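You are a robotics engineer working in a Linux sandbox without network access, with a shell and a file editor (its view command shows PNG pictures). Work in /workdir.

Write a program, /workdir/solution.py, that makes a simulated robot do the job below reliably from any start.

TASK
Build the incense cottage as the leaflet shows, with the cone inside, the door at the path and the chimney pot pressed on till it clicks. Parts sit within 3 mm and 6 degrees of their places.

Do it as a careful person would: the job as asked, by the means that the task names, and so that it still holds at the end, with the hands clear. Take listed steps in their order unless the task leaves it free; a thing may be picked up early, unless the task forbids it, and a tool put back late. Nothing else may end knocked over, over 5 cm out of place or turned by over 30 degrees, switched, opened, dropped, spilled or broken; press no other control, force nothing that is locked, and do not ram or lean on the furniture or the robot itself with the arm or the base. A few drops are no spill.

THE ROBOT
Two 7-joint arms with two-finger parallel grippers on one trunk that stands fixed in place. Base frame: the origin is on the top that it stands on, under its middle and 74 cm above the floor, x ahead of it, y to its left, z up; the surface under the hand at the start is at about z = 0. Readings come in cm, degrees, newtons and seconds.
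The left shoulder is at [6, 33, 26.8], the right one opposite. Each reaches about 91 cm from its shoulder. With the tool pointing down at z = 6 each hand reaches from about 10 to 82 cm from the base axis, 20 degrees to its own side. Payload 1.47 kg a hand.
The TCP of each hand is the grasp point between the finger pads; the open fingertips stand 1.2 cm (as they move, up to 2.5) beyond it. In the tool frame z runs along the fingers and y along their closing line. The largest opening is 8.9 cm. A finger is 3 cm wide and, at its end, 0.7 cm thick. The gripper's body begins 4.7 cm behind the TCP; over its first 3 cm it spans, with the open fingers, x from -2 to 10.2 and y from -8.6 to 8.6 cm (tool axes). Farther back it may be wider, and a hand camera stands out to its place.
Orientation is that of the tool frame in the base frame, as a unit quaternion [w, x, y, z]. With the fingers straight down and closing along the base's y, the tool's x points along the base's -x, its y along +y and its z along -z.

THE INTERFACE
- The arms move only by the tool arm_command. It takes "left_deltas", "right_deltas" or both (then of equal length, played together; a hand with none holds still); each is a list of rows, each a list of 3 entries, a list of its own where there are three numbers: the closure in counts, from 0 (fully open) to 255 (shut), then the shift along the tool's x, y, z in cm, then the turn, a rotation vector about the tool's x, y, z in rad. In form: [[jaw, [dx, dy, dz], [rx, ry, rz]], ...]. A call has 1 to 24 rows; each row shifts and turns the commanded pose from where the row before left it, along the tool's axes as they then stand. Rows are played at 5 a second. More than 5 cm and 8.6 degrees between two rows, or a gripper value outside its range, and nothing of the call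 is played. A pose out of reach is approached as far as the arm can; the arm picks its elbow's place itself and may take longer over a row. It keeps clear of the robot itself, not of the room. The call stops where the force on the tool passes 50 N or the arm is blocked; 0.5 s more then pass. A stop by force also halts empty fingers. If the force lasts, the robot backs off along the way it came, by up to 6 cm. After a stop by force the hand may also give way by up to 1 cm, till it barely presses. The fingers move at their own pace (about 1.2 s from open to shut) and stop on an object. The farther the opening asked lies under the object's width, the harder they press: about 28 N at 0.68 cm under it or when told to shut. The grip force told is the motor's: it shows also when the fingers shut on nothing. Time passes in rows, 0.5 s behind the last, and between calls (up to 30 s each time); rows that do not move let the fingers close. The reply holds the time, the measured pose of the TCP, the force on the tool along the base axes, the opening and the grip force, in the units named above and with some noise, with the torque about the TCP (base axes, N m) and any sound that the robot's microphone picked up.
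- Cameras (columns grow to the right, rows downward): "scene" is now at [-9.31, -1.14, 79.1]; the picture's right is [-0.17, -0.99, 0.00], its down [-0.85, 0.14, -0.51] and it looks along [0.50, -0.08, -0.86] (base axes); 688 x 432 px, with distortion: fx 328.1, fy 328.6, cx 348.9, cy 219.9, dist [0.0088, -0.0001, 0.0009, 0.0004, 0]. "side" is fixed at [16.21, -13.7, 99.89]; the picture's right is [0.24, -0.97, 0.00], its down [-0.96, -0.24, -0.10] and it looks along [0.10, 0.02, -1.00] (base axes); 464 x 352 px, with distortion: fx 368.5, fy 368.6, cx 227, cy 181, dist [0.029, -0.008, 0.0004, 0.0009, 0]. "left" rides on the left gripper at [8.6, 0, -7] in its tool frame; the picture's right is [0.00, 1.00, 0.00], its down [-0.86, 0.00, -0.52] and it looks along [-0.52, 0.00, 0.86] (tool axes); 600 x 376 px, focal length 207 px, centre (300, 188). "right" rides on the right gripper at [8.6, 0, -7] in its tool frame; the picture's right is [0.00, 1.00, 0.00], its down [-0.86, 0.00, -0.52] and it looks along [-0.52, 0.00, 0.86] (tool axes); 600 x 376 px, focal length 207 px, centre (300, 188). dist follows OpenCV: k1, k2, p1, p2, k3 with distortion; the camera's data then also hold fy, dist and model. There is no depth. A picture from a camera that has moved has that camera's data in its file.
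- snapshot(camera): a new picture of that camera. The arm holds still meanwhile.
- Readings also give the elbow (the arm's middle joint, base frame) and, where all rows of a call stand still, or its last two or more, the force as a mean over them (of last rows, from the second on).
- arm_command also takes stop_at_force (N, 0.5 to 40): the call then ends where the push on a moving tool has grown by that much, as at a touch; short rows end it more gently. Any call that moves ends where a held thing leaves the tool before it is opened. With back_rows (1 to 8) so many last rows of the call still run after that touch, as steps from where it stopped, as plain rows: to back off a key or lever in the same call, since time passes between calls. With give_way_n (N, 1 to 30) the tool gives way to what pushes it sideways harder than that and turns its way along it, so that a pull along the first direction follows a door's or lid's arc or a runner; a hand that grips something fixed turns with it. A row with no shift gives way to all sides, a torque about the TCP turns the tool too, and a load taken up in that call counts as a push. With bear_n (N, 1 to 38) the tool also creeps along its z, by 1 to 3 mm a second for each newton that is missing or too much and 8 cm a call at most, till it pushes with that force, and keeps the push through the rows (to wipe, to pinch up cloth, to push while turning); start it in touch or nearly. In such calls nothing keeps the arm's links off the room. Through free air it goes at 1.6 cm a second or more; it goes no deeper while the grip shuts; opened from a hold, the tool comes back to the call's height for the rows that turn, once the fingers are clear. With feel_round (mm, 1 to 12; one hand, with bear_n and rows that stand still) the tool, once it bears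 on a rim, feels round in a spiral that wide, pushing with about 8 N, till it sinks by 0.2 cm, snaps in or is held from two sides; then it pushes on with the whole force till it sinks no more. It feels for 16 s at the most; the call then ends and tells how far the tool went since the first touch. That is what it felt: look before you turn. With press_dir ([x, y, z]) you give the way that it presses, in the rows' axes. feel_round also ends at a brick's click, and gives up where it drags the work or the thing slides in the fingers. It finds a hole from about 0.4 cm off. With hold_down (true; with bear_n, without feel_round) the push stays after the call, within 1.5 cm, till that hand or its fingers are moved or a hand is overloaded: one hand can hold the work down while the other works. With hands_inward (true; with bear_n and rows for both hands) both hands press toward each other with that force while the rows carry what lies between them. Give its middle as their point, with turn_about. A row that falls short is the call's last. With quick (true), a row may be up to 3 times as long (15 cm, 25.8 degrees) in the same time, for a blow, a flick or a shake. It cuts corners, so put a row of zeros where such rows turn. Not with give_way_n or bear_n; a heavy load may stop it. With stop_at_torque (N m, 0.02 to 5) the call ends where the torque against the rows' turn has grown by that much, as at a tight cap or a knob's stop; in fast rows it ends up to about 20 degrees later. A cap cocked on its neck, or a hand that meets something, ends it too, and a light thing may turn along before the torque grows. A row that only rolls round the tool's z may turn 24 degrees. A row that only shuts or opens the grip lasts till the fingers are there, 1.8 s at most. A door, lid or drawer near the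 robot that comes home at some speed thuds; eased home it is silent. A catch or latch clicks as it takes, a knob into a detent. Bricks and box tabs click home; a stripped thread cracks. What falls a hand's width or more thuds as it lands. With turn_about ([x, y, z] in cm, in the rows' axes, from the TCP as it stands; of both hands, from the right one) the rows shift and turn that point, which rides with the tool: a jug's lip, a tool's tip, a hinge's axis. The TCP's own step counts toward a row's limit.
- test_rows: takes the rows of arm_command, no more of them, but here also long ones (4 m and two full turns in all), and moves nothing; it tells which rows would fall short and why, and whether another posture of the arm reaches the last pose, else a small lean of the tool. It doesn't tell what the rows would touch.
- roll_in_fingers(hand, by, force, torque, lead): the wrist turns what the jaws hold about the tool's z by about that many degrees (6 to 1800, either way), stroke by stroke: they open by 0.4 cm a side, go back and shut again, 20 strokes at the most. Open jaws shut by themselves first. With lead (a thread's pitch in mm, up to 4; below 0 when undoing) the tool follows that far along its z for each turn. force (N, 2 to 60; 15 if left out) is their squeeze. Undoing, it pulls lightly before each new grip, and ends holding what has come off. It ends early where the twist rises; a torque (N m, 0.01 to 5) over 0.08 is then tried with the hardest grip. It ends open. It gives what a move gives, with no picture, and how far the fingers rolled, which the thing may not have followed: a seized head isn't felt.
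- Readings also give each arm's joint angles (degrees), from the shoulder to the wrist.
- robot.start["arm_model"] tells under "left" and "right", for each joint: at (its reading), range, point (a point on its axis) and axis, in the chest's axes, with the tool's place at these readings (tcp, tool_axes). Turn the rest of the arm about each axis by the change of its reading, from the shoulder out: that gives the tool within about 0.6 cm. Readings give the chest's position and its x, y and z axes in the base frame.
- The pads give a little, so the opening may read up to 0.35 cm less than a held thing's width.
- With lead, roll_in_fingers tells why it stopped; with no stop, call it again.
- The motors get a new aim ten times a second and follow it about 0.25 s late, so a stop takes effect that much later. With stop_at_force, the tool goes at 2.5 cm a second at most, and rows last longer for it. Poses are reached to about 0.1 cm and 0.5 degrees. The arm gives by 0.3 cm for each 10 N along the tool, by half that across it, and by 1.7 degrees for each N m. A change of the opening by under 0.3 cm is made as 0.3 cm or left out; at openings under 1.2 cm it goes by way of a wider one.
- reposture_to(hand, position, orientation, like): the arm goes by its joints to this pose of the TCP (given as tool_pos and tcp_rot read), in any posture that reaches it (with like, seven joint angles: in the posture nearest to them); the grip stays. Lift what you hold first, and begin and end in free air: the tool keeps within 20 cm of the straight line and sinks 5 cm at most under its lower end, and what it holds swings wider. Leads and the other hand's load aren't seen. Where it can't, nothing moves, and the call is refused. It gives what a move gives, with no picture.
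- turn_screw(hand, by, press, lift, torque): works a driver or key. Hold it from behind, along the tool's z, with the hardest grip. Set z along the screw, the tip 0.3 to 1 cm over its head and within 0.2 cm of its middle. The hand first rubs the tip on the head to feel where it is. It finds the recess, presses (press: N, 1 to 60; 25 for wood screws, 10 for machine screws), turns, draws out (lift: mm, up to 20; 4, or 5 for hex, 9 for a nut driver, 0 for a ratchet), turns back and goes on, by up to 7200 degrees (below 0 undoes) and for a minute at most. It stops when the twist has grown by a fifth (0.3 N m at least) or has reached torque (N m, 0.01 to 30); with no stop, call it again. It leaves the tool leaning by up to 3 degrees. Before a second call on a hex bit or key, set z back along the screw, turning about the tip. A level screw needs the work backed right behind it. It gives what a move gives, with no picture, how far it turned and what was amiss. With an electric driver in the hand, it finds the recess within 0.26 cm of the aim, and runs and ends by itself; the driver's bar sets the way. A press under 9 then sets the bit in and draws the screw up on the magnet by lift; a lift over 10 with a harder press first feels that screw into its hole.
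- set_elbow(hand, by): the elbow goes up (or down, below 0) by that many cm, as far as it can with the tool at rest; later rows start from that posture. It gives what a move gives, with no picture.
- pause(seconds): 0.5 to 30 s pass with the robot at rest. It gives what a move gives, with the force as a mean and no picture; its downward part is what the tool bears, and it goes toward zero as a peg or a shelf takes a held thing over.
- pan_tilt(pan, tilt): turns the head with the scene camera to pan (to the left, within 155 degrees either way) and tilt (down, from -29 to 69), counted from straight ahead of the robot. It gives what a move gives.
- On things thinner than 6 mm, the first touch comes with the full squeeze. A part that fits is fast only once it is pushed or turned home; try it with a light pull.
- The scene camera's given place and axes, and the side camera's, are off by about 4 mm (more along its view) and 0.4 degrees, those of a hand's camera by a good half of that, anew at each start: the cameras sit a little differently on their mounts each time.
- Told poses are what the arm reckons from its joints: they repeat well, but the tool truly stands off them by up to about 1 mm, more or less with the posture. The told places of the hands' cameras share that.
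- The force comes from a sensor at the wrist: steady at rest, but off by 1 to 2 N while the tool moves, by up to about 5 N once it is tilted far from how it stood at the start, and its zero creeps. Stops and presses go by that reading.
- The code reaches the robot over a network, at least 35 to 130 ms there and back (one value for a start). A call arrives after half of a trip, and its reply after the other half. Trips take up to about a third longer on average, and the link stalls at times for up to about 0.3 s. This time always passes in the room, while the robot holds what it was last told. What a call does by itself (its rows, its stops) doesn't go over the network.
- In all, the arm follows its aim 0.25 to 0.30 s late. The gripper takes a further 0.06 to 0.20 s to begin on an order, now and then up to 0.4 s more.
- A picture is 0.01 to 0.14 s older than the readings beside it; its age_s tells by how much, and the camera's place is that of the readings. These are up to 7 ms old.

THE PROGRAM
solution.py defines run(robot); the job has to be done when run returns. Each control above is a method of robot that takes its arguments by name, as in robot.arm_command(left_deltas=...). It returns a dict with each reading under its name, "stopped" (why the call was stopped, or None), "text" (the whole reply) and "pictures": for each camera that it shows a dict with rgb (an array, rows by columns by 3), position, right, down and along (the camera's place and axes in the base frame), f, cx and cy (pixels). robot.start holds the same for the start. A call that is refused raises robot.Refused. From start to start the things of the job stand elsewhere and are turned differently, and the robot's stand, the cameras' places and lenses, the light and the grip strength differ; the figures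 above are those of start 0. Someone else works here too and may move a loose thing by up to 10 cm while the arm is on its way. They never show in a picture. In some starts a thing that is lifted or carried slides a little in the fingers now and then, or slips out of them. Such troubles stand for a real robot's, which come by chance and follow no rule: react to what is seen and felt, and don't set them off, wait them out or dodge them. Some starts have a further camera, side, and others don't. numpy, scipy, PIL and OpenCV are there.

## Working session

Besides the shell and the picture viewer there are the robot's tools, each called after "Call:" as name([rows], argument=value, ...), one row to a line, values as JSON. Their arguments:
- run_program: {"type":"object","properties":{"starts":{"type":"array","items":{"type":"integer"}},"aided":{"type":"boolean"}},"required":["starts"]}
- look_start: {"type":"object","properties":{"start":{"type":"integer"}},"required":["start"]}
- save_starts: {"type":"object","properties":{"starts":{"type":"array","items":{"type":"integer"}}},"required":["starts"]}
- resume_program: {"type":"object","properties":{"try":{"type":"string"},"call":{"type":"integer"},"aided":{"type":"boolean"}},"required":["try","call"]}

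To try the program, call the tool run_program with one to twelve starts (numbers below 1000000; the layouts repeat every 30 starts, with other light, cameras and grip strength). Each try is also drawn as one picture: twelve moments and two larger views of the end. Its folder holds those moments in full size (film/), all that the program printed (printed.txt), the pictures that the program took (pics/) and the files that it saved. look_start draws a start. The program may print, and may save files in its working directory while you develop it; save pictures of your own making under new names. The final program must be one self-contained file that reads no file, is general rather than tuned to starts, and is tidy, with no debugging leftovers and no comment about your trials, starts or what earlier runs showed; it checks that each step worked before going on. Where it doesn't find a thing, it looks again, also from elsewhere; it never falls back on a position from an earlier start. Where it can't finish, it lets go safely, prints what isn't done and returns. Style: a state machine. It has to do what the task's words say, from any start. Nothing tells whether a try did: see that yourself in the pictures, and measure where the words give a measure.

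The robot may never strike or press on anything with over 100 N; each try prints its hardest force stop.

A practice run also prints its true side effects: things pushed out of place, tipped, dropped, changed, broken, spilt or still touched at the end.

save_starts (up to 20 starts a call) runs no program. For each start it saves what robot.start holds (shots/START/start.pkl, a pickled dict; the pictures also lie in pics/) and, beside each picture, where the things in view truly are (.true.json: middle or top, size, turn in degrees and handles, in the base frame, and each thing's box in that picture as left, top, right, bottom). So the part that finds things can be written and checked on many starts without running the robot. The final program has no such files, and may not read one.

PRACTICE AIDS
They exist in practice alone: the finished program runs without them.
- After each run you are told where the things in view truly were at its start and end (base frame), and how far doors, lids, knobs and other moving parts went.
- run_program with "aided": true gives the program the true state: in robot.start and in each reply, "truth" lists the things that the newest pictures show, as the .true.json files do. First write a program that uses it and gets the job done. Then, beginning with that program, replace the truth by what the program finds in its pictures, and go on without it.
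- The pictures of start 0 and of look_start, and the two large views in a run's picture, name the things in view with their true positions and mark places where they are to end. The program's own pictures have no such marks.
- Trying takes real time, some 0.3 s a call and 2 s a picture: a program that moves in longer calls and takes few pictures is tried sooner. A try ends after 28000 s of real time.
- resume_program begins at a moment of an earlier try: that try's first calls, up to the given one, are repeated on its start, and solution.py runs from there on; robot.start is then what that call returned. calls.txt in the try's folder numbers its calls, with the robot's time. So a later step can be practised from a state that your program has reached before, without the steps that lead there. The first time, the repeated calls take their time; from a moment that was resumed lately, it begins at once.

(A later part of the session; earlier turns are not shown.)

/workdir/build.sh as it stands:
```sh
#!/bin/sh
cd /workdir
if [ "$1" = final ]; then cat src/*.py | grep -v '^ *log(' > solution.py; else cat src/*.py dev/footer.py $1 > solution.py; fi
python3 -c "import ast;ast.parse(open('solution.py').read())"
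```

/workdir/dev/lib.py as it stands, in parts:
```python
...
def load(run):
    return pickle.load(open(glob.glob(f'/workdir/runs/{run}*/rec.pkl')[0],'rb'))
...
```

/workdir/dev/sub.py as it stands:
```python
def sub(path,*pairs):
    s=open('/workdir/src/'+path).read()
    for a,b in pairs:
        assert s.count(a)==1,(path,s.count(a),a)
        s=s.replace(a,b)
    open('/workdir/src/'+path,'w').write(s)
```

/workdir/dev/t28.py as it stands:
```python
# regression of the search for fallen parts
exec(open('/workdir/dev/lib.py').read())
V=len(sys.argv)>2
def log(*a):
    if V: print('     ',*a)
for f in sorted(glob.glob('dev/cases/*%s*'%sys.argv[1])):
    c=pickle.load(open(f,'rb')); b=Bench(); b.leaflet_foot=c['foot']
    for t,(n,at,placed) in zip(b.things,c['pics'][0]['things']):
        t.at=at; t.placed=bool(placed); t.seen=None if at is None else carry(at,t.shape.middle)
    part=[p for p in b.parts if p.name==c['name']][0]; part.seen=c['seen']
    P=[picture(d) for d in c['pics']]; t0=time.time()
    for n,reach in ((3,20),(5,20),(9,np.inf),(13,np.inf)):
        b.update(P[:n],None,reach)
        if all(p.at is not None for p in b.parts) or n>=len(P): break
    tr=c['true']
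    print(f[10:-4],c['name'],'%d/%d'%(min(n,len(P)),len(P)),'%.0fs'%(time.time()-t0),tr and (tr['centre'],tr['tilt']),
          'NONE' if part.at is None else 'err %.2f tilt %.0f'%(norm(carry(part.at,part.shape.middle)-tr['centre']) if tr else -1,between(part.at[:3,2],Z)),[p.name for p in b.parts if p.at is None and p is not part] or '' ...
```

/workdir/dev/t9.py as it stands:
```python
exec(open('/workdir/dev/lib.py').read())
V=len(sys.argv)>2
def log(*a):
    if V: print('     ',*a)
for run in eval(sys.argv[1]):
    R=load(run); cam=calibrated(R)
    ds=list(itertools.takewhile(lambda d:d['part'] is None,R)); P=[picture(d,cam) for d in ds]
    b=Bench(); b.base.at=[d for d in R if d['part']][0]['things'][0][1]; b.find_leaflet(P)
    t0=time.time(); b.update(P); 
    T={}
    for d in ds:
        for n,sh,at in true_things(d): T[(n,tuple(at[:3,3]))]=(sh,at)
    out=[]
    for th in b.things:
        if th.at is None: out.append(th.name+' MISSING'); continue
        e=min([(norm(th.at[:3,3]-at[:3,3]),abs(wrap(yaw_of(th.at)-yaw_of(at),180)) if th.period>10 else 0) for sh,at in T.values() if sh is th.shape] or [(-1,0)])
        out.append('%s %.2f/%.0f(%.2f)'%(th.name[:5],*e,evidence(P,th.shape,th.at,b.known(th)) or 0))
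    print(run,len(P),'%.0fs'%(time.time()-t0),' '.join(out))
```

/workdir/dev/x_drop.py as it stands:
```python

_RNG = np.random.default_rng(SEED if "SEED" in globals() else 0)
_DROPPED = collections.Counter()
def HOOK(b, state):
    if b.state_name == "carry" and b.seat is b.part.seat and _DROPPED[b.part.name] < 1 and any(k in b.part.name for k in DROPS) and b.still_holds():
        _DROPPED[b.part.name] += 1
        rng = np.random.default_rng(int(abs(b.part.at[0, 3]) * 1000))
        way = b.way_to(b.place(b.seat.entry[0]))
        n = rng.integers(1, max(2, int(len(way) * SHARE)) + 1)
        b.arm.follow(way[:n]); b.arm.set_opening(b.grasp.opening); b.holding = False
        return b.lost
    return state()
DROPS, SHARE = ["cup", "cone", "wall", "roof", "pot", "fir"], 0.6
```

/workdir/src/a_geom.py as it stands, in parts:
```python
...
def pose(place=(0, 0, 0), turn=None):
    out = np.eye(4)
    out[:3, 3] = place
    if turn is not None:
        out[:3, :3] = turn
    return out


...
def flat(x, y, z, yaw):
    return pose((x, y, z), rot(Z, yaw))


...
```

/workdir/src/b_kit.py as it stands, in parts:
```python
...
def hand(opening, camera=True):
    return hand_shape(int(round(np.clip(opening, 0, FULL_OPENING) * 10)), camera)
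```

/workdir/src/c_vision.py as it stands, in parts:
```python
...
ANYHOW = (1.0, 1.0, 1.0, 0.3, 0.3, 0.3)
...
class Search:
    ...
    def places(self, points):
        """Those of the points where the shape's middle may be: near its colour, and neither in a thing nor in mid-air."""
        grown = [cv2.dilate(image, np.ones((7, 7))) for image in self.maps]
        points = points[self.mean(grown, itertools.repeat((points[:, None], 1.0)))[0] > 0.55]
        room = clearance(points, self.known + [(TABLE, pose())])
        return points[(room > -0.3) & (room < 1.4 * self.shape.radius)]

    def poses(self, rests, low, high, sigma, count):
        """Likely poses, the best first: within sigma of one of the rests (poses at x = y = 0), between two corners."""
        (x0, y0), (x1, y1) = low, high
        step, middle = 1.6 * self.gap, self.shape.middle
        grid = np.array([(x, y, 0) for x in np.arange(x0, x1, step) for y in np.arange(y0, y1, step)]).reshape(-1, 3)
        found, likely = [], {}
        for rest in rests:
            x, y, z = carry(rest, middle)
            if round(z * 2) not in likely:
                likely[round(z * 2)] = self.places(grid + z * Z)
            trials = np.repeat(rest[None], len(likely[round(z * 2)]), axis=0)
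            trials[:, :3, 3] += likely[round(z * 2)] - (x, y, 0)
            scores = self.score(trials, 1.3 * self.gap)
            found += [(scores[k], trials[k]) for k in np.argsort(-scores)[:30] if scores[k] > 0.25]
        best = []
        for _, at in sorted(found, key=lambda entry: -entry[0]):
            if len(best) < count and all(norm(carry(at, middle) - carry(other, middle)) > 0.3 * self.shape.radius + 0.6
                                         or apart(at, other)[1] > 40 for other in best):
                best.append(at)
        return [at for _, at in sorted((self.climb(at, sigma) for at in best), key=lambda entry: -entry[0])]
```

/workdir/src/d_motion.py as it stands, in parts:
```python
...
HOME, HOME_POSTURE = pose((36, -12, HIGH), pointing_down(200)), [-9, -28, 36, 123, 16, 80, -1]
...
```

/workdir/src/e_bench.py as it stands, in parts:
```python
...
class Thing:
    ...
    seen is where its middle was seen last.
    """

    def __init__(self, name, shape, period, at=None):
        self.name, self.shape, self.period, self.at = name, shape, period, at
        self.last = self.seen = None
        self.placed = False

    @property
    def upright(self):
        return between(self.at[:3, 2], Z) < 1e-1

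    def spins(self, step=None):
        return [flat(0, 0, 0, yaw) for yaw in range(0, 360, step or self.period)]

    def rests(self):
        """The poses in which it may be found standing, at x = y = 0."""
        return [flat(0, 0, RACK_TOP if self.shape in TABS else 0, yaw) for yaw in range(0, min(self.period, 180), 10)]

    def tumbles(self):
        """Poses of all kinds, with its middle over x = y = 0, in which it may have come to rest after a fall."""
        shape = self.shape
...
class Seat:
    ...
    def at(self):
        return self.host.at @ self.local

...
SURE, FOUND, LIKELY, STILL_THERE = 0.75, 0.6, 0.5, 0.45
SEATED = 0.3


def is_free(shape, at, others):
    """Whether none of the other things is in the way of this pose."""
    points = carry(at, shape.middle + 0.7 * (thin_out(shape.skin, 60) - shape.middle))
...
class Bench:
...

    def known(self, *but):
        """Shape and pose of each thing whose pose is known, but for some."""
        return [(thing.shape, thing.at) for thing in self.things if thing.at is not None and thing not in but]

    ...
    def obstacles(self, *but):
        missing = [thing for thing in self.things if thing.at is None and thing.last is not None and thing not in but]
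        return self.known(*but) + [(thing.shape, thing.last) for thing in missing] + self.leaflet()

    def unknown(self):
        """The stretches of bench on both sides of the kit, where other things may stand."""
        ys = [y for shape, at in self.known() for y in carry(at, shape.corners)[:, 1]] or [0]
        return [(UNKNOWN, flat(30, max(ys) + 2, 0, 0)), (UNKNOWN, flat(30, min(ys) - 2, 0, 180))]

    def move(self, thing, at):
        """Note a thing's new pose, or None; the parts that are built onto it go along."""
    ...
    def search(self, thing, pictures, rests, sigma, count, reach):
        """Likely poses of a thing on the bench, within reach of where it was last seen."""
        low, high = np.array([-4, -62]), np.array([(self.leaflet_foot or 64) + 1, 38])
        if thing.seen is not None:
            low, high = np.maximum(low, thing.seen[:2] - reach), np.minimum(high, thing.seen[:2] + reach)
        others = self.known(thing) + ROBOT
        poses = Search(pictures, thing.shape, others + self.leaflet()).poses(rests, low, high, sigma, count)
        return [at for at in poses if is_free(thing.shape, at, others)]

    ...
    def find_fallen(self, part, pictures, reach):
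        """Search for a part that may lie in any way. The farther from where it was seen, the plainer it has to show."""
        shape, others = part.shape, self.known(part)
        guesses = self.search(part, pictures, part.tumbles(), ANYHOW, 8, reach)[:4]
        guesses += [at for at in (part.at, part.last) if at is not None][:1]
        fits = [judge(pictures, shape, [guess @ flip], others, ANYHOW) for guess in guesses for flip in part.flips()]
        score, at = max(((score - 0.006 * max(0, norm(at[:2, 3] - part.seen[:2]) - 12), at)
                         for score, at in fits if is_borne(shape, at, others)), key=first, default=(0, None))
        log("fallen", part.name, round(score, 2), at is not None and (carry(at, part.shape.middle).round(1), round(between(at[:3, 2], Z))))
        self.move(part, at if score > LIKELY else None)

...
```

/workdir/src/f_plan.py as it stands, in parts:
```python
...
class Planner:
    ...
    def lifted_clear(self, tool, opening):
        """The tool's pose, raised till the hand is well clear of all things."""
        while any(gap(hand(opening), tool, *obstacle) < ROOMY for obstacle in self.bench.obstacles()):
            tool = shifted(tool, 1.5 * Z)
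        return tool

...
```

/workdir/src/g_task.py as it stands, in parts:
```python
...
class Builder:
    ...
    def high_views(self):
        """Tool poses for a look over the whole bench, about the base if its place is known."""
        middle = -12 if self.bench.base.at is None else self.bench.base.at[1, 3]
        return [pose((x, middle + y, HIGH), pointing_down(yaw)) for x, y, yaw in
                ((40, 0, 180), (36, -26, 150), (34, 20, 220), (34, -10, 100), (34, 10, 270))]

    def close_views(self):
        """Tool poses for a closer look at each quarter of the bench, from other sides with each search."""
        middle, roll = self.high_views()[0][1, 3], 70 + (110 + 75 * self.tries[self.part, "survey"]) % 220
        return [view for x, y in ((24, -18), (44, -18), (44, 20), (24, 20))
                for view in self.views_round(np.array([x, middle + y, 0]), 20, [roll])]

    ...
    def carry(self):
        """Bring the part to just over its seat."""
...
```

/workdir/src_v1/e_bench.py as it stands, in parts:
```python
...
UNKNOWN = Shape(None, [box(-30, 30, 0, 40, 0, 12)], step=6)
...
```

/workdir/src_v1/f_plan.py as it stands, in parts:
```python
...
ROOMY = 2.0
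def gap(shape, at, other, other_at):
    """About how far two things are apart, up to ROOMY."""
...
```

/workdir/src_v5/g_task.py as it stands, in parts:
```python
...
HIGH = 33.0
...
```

```bash
cd /workdir && cat > /tmp/e.py <<'E'
exec(open('/workdir/dev/sub.py').read())
sub('c_vision.py',
("""            if round(z * 2) not in likely:
                likely[round(z * 2)] = self.places(grid + z * Z)
            trials = np.repeat(rest[None], len(likely[round(z * 2)]), axis=0)
            trials[:, :3, 3] += likely[round(z * 2)] - (x, y, 0)
""","""            level = round(z * 2)
            if level not in likely:
                likely[level] = self.places(grid + z * Z)[:, :2]
            trials = np.repeat(rest[None], len(likely[level]), axis=0)
            trials[:, :2, 3] += likely[level] - (x, y)
"""))
E
python3 /tmp/e.py; (timeout 500 python3 -u dev/t9.py "['029_start44','029_start48','036_start53','039_start58','039_start59','039_start60','039_start61','021_start9','022_start16','023_start6']" > /tmp/o1 2>&1 & timeout 500 python3 dev/t28.py start > /tmp/o2; wait; cut -c1-300 /tmp/o1; cut -c1-120 /tmp/o2); grep -n -i "force\b.*N\|stopped" runs/041_start63/calls.txt | grep -v "as much" | cut -c1-200 | head
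```

```text
Traceback (most recent call last):
  File "/workdir/dev/t9.py", line 6, in <module>
    R=load(run); cam=calibrated(R)
                     ~~~~~~~~~~^^^
  File "<string>", line 51, in calibrated
IndexError: list index out of range
035_start48_010 burner cup 3/3 8s ([32.2, 5.6, 3.1], 180) err 0.17 tilt 176 
035_start52_010 burner cup 3/3 6s ([30.1, -10.1, 3.5], 0) err 0.33 tilt 170 
035_start52_031 incense cone 3/3 4s ([18.2, -3.7, 0.6], 99) err 0.57 tilt 84 
036_start53_037 outer end wall 3/3 15s ([38.3, -32.7, 1.8], 108) err 0.16 tilt 108 
036_start53_045 outer end wall 3/3 17s ([38.2, -33.8, 1.7], 111) err 0.14 tilt 111 
039_start58_010 burner cup 3/3 6s ([31.7, -5.2, 3.5], 0) err 0.12 tilt 1 
039_start58_027 incense cone 3/3 4s ([27.6, -13.8, 0.6], 99) NONE 
039_start59_010 burner cup 3/3 2s ([13.8, -7.7, 1.1], 0) err 0.13 tilt 0 
039_start59_026 incense cone 3/3 4s ([20.0, -10.8, 0.6], 99) err 0.16 tilt 97 
039_start59_052 two-window wall 3/3 2s ([38.2, 6.1, 5.7], 0) err 0.09 tilt 0 
039_start59_068 outer end wall 3/3 2s ([38.7, -27.8, 5.7], 0) err 0.09 tilt 0 
039_start59_084 inner end wall 3/3 22s ([29.6, -28.9, 3.0], 81) err 0.11 tilt 80 
039_start59_120 door wall 3/3 10s ([28.7, 8.2, 2.3], 107) err 0.05 tilt 106 
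039_start59_160 roof 3/3 15s ([46.7, -7.6, 4.7], 19) err 0.09 tilt 18 
039_start59_177 chimney pot 3/13 5s ([44.4, -18.3, 1.1], 87) err 0.59 tilt 99 
039_start60_010 burner cup 3/3 2s ([29.2, -0.8, 1.1], 0) err 0.06 tilt 0 
039_start60_026 incense cone 3/3 4s ([25.5, -8.9, 4.1], 0) err 0.16 tilt 1 
039_start60_043 two-window wall 3/3 9s ([32.4, 0.5, 4.2], 90) err 0.05 tilt 89 
039_start60_060 outer end wall 3/3 6s ([36.6, -22.4, 6.1], 0) err 0.14 tilt 0 
039_start60_076 inner end wall 3/3 3s ([37.0, -21.7, 6.1], 0) err 0.09 tilt 0 
039_start60_092 door wall 3/3 7s ([30.8, 1.1, 4.2], 90) err 0.11 tilt 90 
039_start60_118 roof 3/3 13s ([50.4, -9.5, 2.5], 122) err 0.15 tilt 123 
039_start60_233 roof 3/3 15s ([10.8, 1.4, 2.5], 122) err 0.19 tilt 123 
039_start61_010 burner cup 3/3 2s ([17.8, -14.3, 1.1], 0) err 0.17 tilt 0 
039_start61_026 incense cone 3/3 4s ([38.7, 7.5, 0.6], 99) err 0.11 tilt 100 
039_start61_074 two-window wall 3/3 9s ([38.4, 9.9, 1.6], 90) err 0.14 tilt 90 
039_start61_092 two-window wall 3/3 21s ([13.1, -6.0, 0.5], 90) err 0.15 tilt 90 
039_start61_100 two-window wall 3/3 20s ([15.1, -10.6, 0.5], 90) err 0.12 tilt 90 
039_start61_126 outer end wall 3/3 3s ([48.3, -31.9, 4.9], 0) err 0.04 tilt 0 
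039_start61_142 inner end wall 3/3 3s ([39.8, -23.5, 6.1], 0) err 0.05 tilt 0 
039_start61_158 door wall 3/3 6s ([19.6, -0.1, 4.2], 90) err 0.13 tilt 89 
039_start61_198 roof 3/3 14s ([43.7, -9.7, 4.7], 20) err 0.06 tilt 20 
039_start61_215 chimney pot 3/5 5s ([53.9, -13.0, 1.6], 155) err 0.10 tilt 155 
039_start61_235 chimney pot 3/3 2s ([54.1, -12.9, 1.3], 180) err 0.11 tilt 0 
```

```bash
cd /workdir && timeout 400 python3 -u dev/t9.py "['036_start53','039_start58','039_start59','039_start60','039_start61','035_start48','035_start52']" 2>&1 | cut -c1-300; timeout 100 python3 dev/t29.py 58_027 0:3 25 | cut -c1-150; head -5 runs/041_start63/calls.txt; grep -n -i "stop" runs/041_start63/calls.txt | cut -c1-220 | head
```

```text
036_start53 8 24s base 0.06/0(0.97) rack 0.13/1(0.79) rack 0.12/1(0.72) burne 0.10/0(0.91) incen 0.11/0(1.00) two-w 0.12/0(0.94) outer 0.04/0(0.95) inner 0.08/0(0.94) door  0.05/0(0.94) roof 0.13/0(0.88) chimn 0.14/0(0.97) short 0.09/1(0.90) tall  0.08/0(0.89)
039_start58 8 20s base 0.08/0(0.97) rack 0.15/0(0.81) rack 0.04/0(0.77) burne 0.15/0(0.91) incen 0.18/0(1.00) two-w 0.13/0(0.95) outer 0.05/0(0.94) inner 0.06/0(0.94) door  0.14/0(0.97) roof 0.06/0(0.89) chimn 0.08/0(0.92) short 0.08/0(0.96) tall  0.16/0(0.89)
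039_start59 8 22s base 0.07/1(0.96) rack 0.03/0(0.81) rack 0.11/1(0.76) burne 0.05/0(0.89) incen 0.15/0(0.99) two-w 0.03/0(0.97) outer 0.10/1(0.91) inner 0.10/1(0.94) door  0.07/1(0.94) roof 0.07/0(0.90) chimn 0.13/0(0.95) short 0.16/14(0.71) tall  0.09/0(0.91)
039_start60 8 19s base 0.10/1(0.98) rack 0.11/0(0.81) rack 0.16/0(0.78) burne 0.13/0(0.92) incen 0.08/0(1.00) two-w 0.08/0(0.94) outer 0.15/0(0.93) inner 0.16/0(0.92) door  0.10/1(0.95) roof 0.12/0(0.91) chimn 0.19/0(0.96) short 0.13/7(0.83) tall  0.11/1(0.89)
039_start61 8 22s base 0.02/0(0.98) rack 0.10/0(0.81) rack 0.05/0(0.80) burne 0.09/0(0.91) incen 0.09/0(0.98) two-w 0.16/1(0.93) outer 0.04/0(0.96) inner 0.02/0(0.94) door  0.11/0(0.94) roof 0.11/1(0.90) chimn 0.08/0(0.95) short 0.05/1(0.92) tall  0.15/2(0.91)
035_start48 8 23s base 0.04/1(0.96) rack 0.09/0(0.74) rack 0.17/0(0.70) burne 0.14/0(0.89) incen 0.10/0(0.95) two-w 0.13/1(0.88) outer 0.09/0(0.87) inner 0.14/0(0.91) door  0.05/1(0.90) roof 0.06/0(0.85) chimn 0.12/0(0.82) short 0.14/2(0.83) tall  0.14/1(0.80)
035_start52 8 22s base 0.02/0(0.98) rack 0.01/0(0.84) rack 0.06/0(0.79) burne 0.08/0(0.91) incen 0.07/0(0.99) two-w 0.09/0(0.92) outer 0.14/0(0.93) inner 0.09/0(0.93) door  0.08/0(0.96) roof 0.11/0(0.91) chimn 0.11/0(0.97) short 0.12/1(0.94) tall  0.04/0(0.88)
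{'name': 'incense cone', 'centre': [27.6, -13.8, 0.6], 'size': [1.6, 1.6, 3.4], 'yaw': -2.0, 'tilt': 99, 'foot_top_z': [-0.7, 1.8]} [ 26.49906839 -21.
[ 27.6 -13.8   1. ] 116 score 0.61 True [(0.29, 110, np.True_)]
[ 27.7 -14.3   0.7] 41 score 0.58 True [(0.32, 43, np.True_)]
[ 27.7 -14.3   0.8] 87 score 0.59 True [(0, 80, np.True_)]
[ 28.  -14.7   1.2] 28 score 0.59 True [(0.26, 31, np.True_)]
[ 27.6 -13.8   0.9] 97 score 0.56 True [(0.83, 100, np.True_)]
[ 27.5 -14.5   0.4] 96 score 0.54 True [(0.7, 75, np.True_)]
[ 27.6 -14.3   0.6] 128 score 0.52 True [(0, 127, np.True_)]
[ 28.2 -14.2   2. ] 34 score 0.44 True [(0.73, 27, np.True_)]
1 0.8 s arm_command
2 1.8 s arm_command
3 7.2 s arm_command
4 9.7 s arm_command
5 9.8 s test_rows
```

View /workdir/runs/041_start63/film.png

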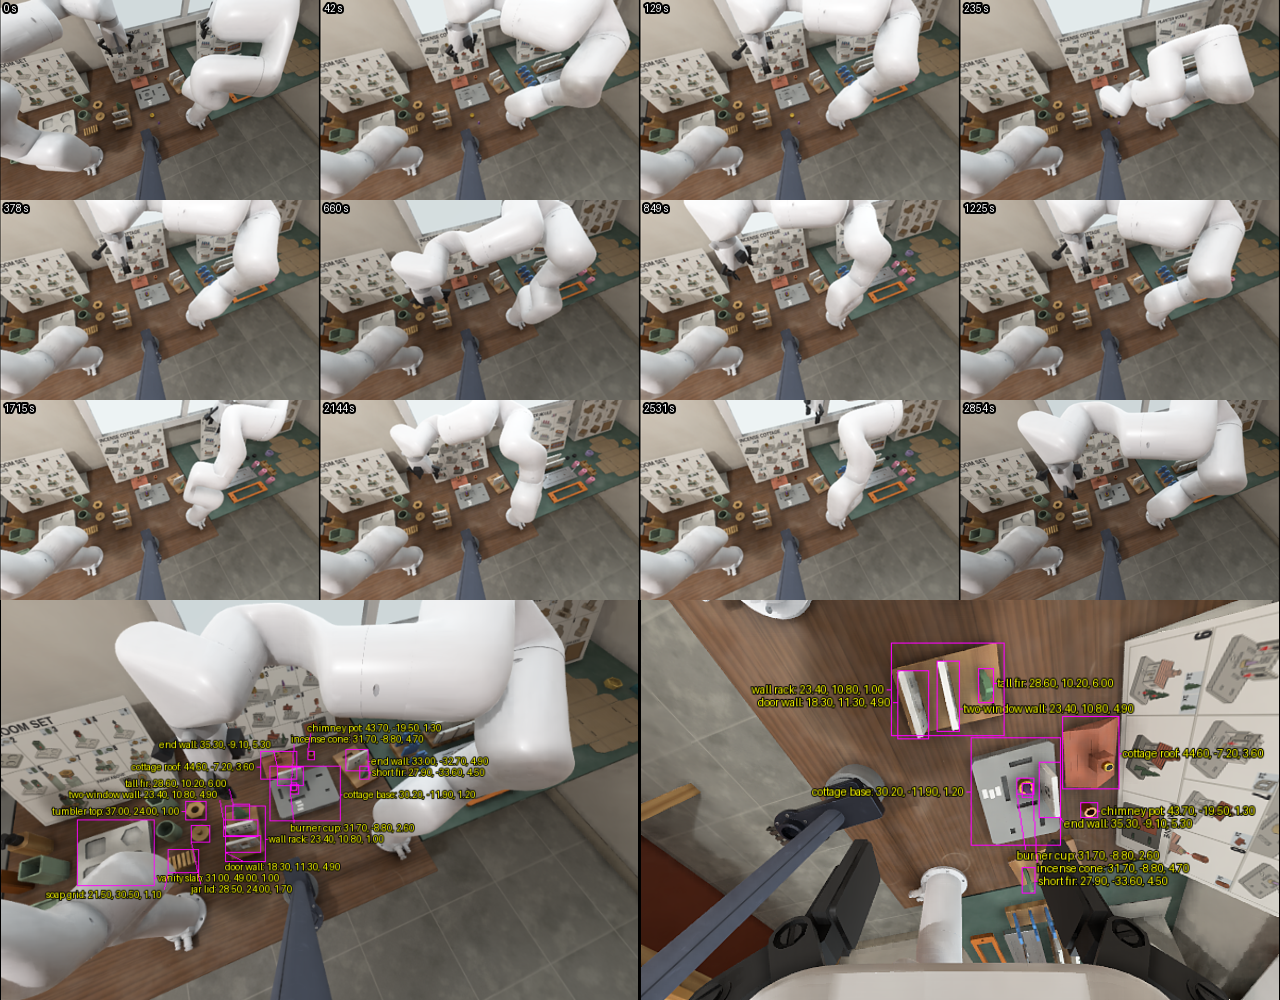

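```bash
cd /workdir && ls runs/041_start63/pics | wc -l; ls runs/041_start63/pics | head -5; python3 - <<'E'
import glob,json,numpy as np
out=[]
for f in sorted(glob.glob('/workdir/runs/041_start63/pics/*right*.json')):
    if 'true' in f: continue
    d=json.load(open(f)); p=np.round(d['position']).astype(int)
    out.append('%s:%d,%d,%d'%(f.split('/')[-1][:3],*p))
print(' '.join(out))
E
grep -c reposture runs/041_start6*/calls.txt; grep -n "set_elbow\|reposture" runs/041_start63/calls.txt | tr '\n' ';'
```

```text
468
000_left.json
000_left.png
000_right.json
000_right.png
000_scene.json
000:27,-48,42 010:48,-12,40 014:30,-18,24 017:36,-12,24 021:31,-7,24 024:25,-11,24 033:49,-12,40 037:43,-42,40 042:41,14,40 046:36,-30,40 052:34,7,40 056:28,-11,31 060:34,-7,31 063:39,-13,31 067:33,-18,31 072:29,-29,27 075:49,-30,27 079:48,12,27 082:26,13,27 088:22,-14,18 091:22,-14,10 096:37,-16,14 103:37,-16,16 106:37,-7,20 111:20,-8,15 115:20,-8,8 120:22,-7,13 127:22,-7,16 130:32,-3,23 137:48,-12,40 140:43,-42,40 144:41,13,40 148:36,-30,40 152:34,7,40 156:26,-10,31 159:33,-6,31 162:37,-12,31 165:32,-17,31 170:25,-24,27 173:45,-25,27 176:41,13,27 179:20,11,27 186:49,-12,40 189:43,-42,40 193:41,14,40 197:36,-30,40 201:34,7,40 205:21,5,31 208:25,12,31 211:32,8,31 214:28,1,31 218:27,-35,27 221:46,-35,27 224:49,6,27 227:30,8,27 235:49,-12,40 238:43,-42,40 242:41,13,40 246:35,-30,40 250:34,7,40 254:24,3,31 257:26,11,31 260:19,13,31 263:16,7,31 269:29,-29,27 272:50,-29,27 275:48,12,27 278:26,13,27 286:37,-74,27 293:49,-12,40 296:43,-42,40 300:41,14,40 304:35,-30,40 308:34,7,40 312:32,-66,31 315:37,-71,31 318:43,-66,31 321:38,-60,31 327:29,-29,27 330:49,-29,27 333:47,12,27 336:26,13,27 340:35,-28,24 343:42,-28,24 346:42,-36,24 349:35,-36,24 354:37,-29,25 357:37,-29,16 361:35,-21,10 368:35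,-20,9 371:35,-21,14 374:41,-8,23 377:35,-14,25 380:41,-9,25 383:36,-3,25 386:30,-7,25 391:35,-10,27 394:35,-9,18 400:35,-21,10 406:35,-21,13 409:41,-8,23 413:42,-60,20 416:49,-64,18 419:53,-58,18 422:47,-53,18 429:49,-12,40 433:43,-42,40 437:41,13,40 440:36,-30,40 444:34,7,40 449:48,-56,31 452:53,-61,31 455:49,-67,31 458:42,-63,31 463:29,-29,27 466:49,-29,27 470:48,12,27 473:26,13,27 477:35,-15,24 480:41,-10,24 483:36,-4,24 486:30,-8,24 493:49,-12,40 496:43,-42,40 501:41,14,40 504:35,-30,40 508:34,7,40 512:33,-8,31 515:40,-5,31 518:44,-11,31 521:38,-15,31 526:24,-24,27 529:45,-24,27 532:41,13,27 535:20,12,27 541:49,-58,24 544:55,-63,22 547:50,-69,22 550:44,-65,25 558:49,-12,40 561:43,-42,40 565:41,14,40 569:36,-30,40 573:34,7,40 582:58,-62,31 585:52,-57,31 589:25,-24,27 592:45,-24,27 595:41,13,27 598:20,12,27 604:49,-12,40 607:43,-42,40 611:40,14,40 615:36,-30,40 619:34,7,40 622:21,5,31 625:25,12,31 628:32,8,31 631:29,1,31 636:27,-35,27 639:46,-35,27 642:49,6,27 645:29,8,27 650:44,-65,25 653:51,-69,23 656:55,-63,23 659:50,-58,25 666:48,-12,40 669:43,-42,40 673:41,14,40 677:36,-30,40 681:34,7,40 685:50,-61,31 688:55,-67,31 691:50,-72,31 694:44,-68,31 698:27,-35,27 701:46,-35,27 705:49,6,27 708:30,8,27 711:32,-14,23 714:37,-9,23 717:32,-3,23 720:26,-8,23 723:30,-8,24 726:36,-4,24 729:41,-10,24 732:35,-15,24 739:49,-12,40 742:43,-42,40 746:41,14,40 750:35,-30,40 754:34,7,40 758:35,-12,31 761:41,-6,31 764:36,-1,31 767:30,-5,31 772:29,-29,27 775:50,-29,27 778:47,12,27 781:26,13,27 787:50,-58,26 790:56,-63,25 793:52,-69,25 796:45,-65,28 803:49,-12,40 806:43,-42,40 810:40,14,40 813:35,-30,40 817:34,7,40 827:59,-62,31 830:53,-57,32 835:29,-29,27 838:49,-29,27 841:47,12,27 844:26,13,27 849:49,-57,23 852:55,-62,22 855:50,-68,23 858:44,-64,25 867:49,-12,40 870:43,-42,40 874:41,14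,40 877:35,-30,40 881:34,7,40 890:58,-61,31 893:52,-56,31 899:29,-29,27 902:49,-29,27 905:47,12,27 908:26,13,27
runs/041_start62/calls.txt:0
runs/041_start63/calls.txt:4
runs/041_start64/calls.txt:3
runs/041_start65/calls.txt:4
56:56 180.6 s set_elbow;201:201 666.5 s reposture_to;236:236 763.0 s set_elbow;291:291 926.9 s set_elbow;422:422 1285.3 s set_elbow;482:482 1495.2 s set_elbow;510:510 1579.5 s reposture_to;587:587 1908.3 s set_elbow;685:685 2217.3 s reposture_to;720:720 2360.6 s set_elbow;781:781 2583.9 s set_elbow;809:809 2666.6 s reposture_to;843:843 2810.6 s set_elbow;
```

```bash
cd /workdir && cat > /tmp/d.py <<'E'
import json,glob,numpy as np,collections
own=collections.defaultdict(list)
for s in range(30):
    th={}
    for f in glob.glob(f'/workdir/shots/{s}/pics/*.true.json'):
        for t in json.load(open(f))['things']: th[(t['name'],tuple(t['centre']))]=t
    by=[t['centre'][1] for t in th.values() if t['name']=='cottage base'][0]
    for t in th.values(): own[t['name']].append((t['centre'][1]-by,t['centre'][0],t['size'][2]))
for n,v in own.items():
    v=np.array(v)
    if np.abs(v[:,0]).min()<50: print('%-18s y %.0f..%.0f x %.0f..%.0f h %.0f'%(n,v[:,0].min(),v[:,0].max(),v[:,1].min(),v[:,1].max(),v[:,2].max()))
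E
python3 /tmp/d.py
```

```text
cottage base       y 0..0 x 28..37 h 2
door wall          y 18..25 x 15..40 h 8
two-window wall    y 18..24 x 20..45 h 8
end wall           y -22..-17 x 24..48 h 8
tall fir           y 18..25 x 26..50 h 10
short fir          y -23..-18 x 19..38 h 7
burner cup         y -22..29 x 8..52 h 2
incense cone       y -16..25 x 10..46 h 3
cottage roof       y -5..8 x 44..50 h 7
chimney pot        y -23..-7 x 42..51 h 2
cottage leaflet    y -1..3 x 60..65 h 26
mould divider      y -43..-40 x 22..40 h 7
panel rack         y -21..-18 x 30..39 h 2
wall rack          y 18..24 x 23..44 h 2
divider rack       y -43..-40 x 28..34 h 2
tumbler top        y 36..36 x 42..42 h 2
jar lid            y 36..36 x 34..34 h 3
```

```bash
cd /workdir && cat > /tmp/e.py <<'E'
exec(open('/workdir/dev/sub.py').read())
sub('e_bench.py',
("SEATED = 0.3\n","""SEATED = 0.3

# How far the kit's stretch of the bench goes to each side of the base.
STRETCH = 33
"""),
("""        ys = [y for shape, at in self.known() for y in carry(at, shape.corners)[:, 1]] or [0]
        return [(UNKNOWN, flat(30, max(ys) + 2, 0, 0)), (UNKNOWN, flat(30, min(ys) - 2, 0, 180))]
""","""        ys = [y for shape, at in self.known() for y in carry(at, shape.corners)[:, 1]] or [0]
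        right, left = np.clip([min(ys) - 2, max(ys) + 2], self.middle - STRETCH, self.middle + STRETCH)
        return [(UNKNOWN, flat(30, left, 0, 0)), (UNKNOWN, flat(30, right, 0, 180))]
"""),
('''    def known(self, *but):''','''    @property
    def middle(self):
        """The y of the kit's middle; till the base is found, that of the arm's home."""
        return (HOME if self.base.at is None else self.base.at)[1, 3]

    def known(self, *but):'''),
("""        low, high = np.array([-4, -62]), np.array([(self.leaflet_foot or 64) + 1, 38])
""","""        low, high = (-4, self.middle - STRETCH - 4), ((self.leaflet_foot or 64) + 1, self.middle + STRETCH + 4)
"""),
("self.search(part, pictures, part.tumbles(), ANYHOW, 8, reach)[:4]","self.search(part, pictures[-5:], part.tumbles(), ANYHOW, 8, reach)"))
sub('f_plan.py',
("""        while any(gap(hand(opening), tool, *obstacle) < ROOMY for obstacle in self.bench.obstacles()):
""","""        obstacles = self.bench.obstacles() + self.bench.unknown()
        while any(gap(hand(opening), tool, *obstacle) < ROOMY for obstacle in obstacles):
"""))
sub('g_task.py',
('''        """Tool poses for a look over the whole bench, about the base if its place is known."""
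        middle = -12 if self.bench.base.at is None else self.bench.base.at[1, 3]
        return [pose((x, middle + y, HIGH)''','''        """Tool poses for a look over the whole bench."""
        return [pose((x, self.bench.middle + y, HIGH)'''),
("""        middle, roll = self.high_views()[0][1, 3], 70 + (110""","""        roll = 70 + (110"""),
("np.array([x, middle + y, 0])","np.array([x, self.bench.middle + y, 0])"))
E
python3 /tmp/e.py; (timeout 500 python3 -u dev/t9.py "['036_start53','039_start58','039_start59','039_start60','039_start61','035_start48','035_start52']" > /tmp/o1 2>&1 & timeout 550 python3 dev/t28.py start > /tmp/o2; wait; grep -c . /tmp/o1; grep "MISS\|Error" /tmp/o1;  grep -o " [1-9][0-9]*\.[0-9]*/\| 0\.[3-9][0-9]/" /tmp/o1; awk '{print $1,$(NF-2),$NF}' /tmp/o2 | cut -c10- | tr '\n' ';')
```

```text
7
48_010 0.17 176;52_010 0.33 170;52_031 0.57 84;53_037 0.16 108;53_045 0.14 111;58_010 0.12 1;58_027 0.87 107;59_010 0.13 0;59_026 0.16 97;59_052 0.09 0;59_068 0.09 0;59_084 0.11 81;59_120 0.05 106;59_160 0.09 18;59_177 0.59 99;60_010 0.06 0;60_026 0.16 1;60_043 0.05 89;60_060 0.14 0;60_076 0.09 0;60_092 0.11 90;60_118 0.15 123;60_233 0.19 123;61_010 0.17 0;61_026 0.11 100;61_074 0.14 90;61_092 0.15 90;61_100 0.12 90;61_126 0.04 0;61_142 0.05 0;61_158 0.13 89;61_198 0.06 20;61_215 0.10 155;61_235 0.11 0;
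```

```bash
cd /workdir && ./build.sh final
```

```text
(no output)
```

Call:
run_program(starts=[62,63], aided=false)

```text
start 62: the program ran to its end; ended at 499 s after 293 calls; force stops 0; side effects: none; picture: runs/042_start62/film.png
truly, at the start (base frame, cm): cottage base middle [35.9, -18.5, 1.2], turned -87.0 degrees; door wall middle [24.7, 2.4, 4.9], turned -74.0 degrees; two-window wall middle [29.7, 3.8, 4.9], turned -74.0 degrees; end wall middle [35.2, -38.2, 4.9], turned -90.0 degrees; end wall middle [40.4, -38.2, 4.9], turned -90.0 degrees; tall fir middle [34.7, 5.2, 6.0], turned -74.0 degrees; short fir middle [30.0, -38.2, 4.5], turned -90.0 degrees; burner cup middle [22.4, -37.6, 1.1], turned 13.0 degrees; incense cone middle [21.3, -19.7, 1.7], turned -161.0 degrees; cottage roof middle [50.5, -13.0, 3.6], turned -90.0 degrees; chimney pot middle [48.7, -26.3, 1.3], turned -113.0 degrees; cottage leaflet middle [64.9, -17.0, 13.3], turned -90.0 degrees; wall rack middle [29.7, 3.8, 1.0], turned -74.0 degrees; mould divider middle [40.4, -58.5, 4.7], turned -90.0 degrees; mould divider middle [35.8, -58.5, 4.7], turned -90.0 degrees; tumbler top middle [42.0, 19.0, 1.0], turned -90.0 degrees
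truly, at the end (base frame, cm): cottage base middle [35.9, -18.7, 1.2], turned -87.0 degrees; door wall middle [33.6, -15.5, 5.3], turned 93.0 degrees; two-window wall middle [40.7, -15.2, 5.3], turned 93.0 degrees; end wall middle [36.9, -10.6, 5.3], turned -177.0 degrees; end wall middle [37.3, -20.2, 5.3], turned 3.0 degrees; tall fir middle [40.2, -25.2, 6.4], turned -87.0 degrees; short fir middle [33.7, -26.4, 4.9], turned -87.0 degrees; burner cup middle [37.1, -15.5, 2.6], turned -145.0 degrees; incense cone middle [37.1, -15.4, 4.7], turned -82.0 degrees; cottage roof middle [37.2, -15.3, 12.0], turned 93.0 degrees; chimney pot middle [37.2, -15.3, 15.9], turned -113.0 degrees; panel rack middle [35.2, -38.2, 1.0], turned -90.0 degrees; cottage leaflet middle [64.9, -17.0, 13.3], turned -90.0 degrees; vanity slab middle [36.0, 44.0, 1.0], turned -90.0 degrees; wall rack middle [29.7, 3.8, 1.0], turned -74.0 degrees

start 63: the program ran to its end; ended at 490 s after 281 calls; force stops 0; side effects: none; picture: runs/042_start63/film.png
truly, at the start (base frame, cm): cottage base middle [30.3, -12.0, 1.2], turned -92.0 degrees; door wall middle [18.3, 11.3, 4.9], turned -96.0 degrees; two-window wall middle [23.4, 10.8, 4.9], turned -96.0 degrees; end wall middle [33.0, -32.7, 4.9], turned -80.0 degrees; end wall middle [38.2, -31.9, 4.9], turned -80.0 degrees; tall fir middle [28.6, 10.2, 6.0], turned -96.0 degrees; short fir middle [27.9, -33.6, 4.5], turned -80.0 degrees; burner cup middle [16.7, -7.0, 1.1], turned 45.0 degrees; incense cone middle [10.6, -9.3, 1.7], turned 85.0 degrees; cottage roof middle [44.6, -7.2, 3.6], turned -92.0 degrees; chimney pot middle [43.7, -19.5, 1.3], turned 19.0 degrees; cottage leaflet middle [59.9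, -12.0, 13.3], turned -90.0 degrees; mould divider middle [35.4, -53.5, 4.7], turned -90.0 degrees; mould divider middle [30.8, -53.5, 4.7], turned -90.0 degrees; mould divider middle [26.2, -53.5, 4.7], turned -90.0 degrees; mould divider middle [21.6, -53.5, 4.7], turned -90.0 degrees
truly, at the end (base frame, cm): cottage base middle [30.3, -12.0, 1.2], turned -93.0 degrees; door wall middle [28.4, -8.8, 5.3], turned -93.0 degrees; two-window wall middle [35.5, -9.1, 5.3], turned 88.0 degrees; end wall middle [32.1, -4.1, 5.3], turned 178.0 degrees; end wall middle [31.7, -13.7, 5.3], turned -2.0 degrees; tall fir middle [34.0, -19.0, 6.4], turned 87.0 degrees; short fir middle [27.5, -19.5, 4.9], turned -93.0 degrees; burner cup middle [31.9, -8.9, 2.6], turned -115.0 degrees; incense cone middle [31.9, -8.9, 4.7], turned -115.0 degrees; cottage roof middle [32.0, -9.0, 12.0], turned 87.0 degrees; chimney pot middle [32.0, -9.0, 15.9], turned -154.0 degrees; vanity slab middle [31.0, 49.0, 1.0], turned -90.0 degrees; cottage leaflet middle [59.9, -12.0, 13.3], turned -90.0 degrees; panel rack middle [32.9, -32.8, 1.0], turned -80.0 degrees; wall rack middle [23.4, 10.8, 1.0], turned -96.0 degrees; cotton jar middle [32.0, 32.5, 2.5], turned -90.0 degrees
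```

```bash
cd /workdir && cp solution.py solution_v6.py && rm -rf src_v5 && cp -r src src_v6 && ls runs/042_start62 runs/042_start62/film; cat runs/042_start62/printed.txt | head -5; ls runs/042_start62/pics | tail -4; rm -rf runs/041_*/pics
```

```text
runs/042_start62:
calls.txt
film
film.png
pics
printed.txt
solution.py

runs/042_start62/film:
00_0s.png
01_32s.png
02_56s.png
03_80s.png
04_111s.png
05_139s.png
06_179s.png
07_228s.png
08_286s.png
09_335s.png
10_415s.png
11_499s.png
330_right.json
330_right.png
333_right.json
333_right.png
```

View /workdir/runs/042_start62/film.png

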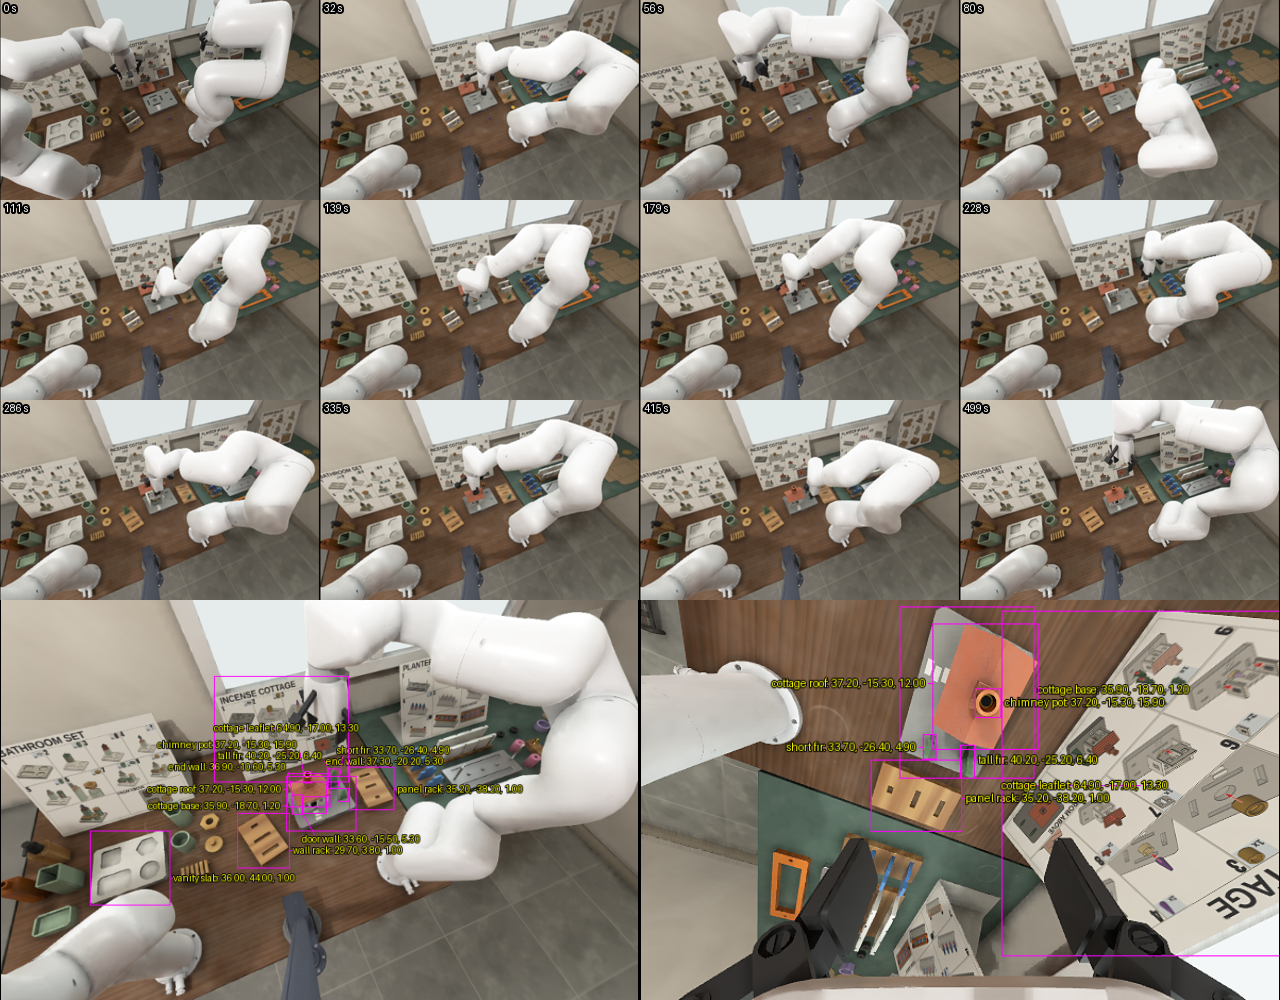

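```bash
cd /workdir && sed -i 's/^DROPS, SHARE = .*/DROPS, SHARE = ["roof", "pot", "fir"], 0.8/' dev/x_drop.py && ./build.sh dev/x_drop.py
```

```text
(no output)
```

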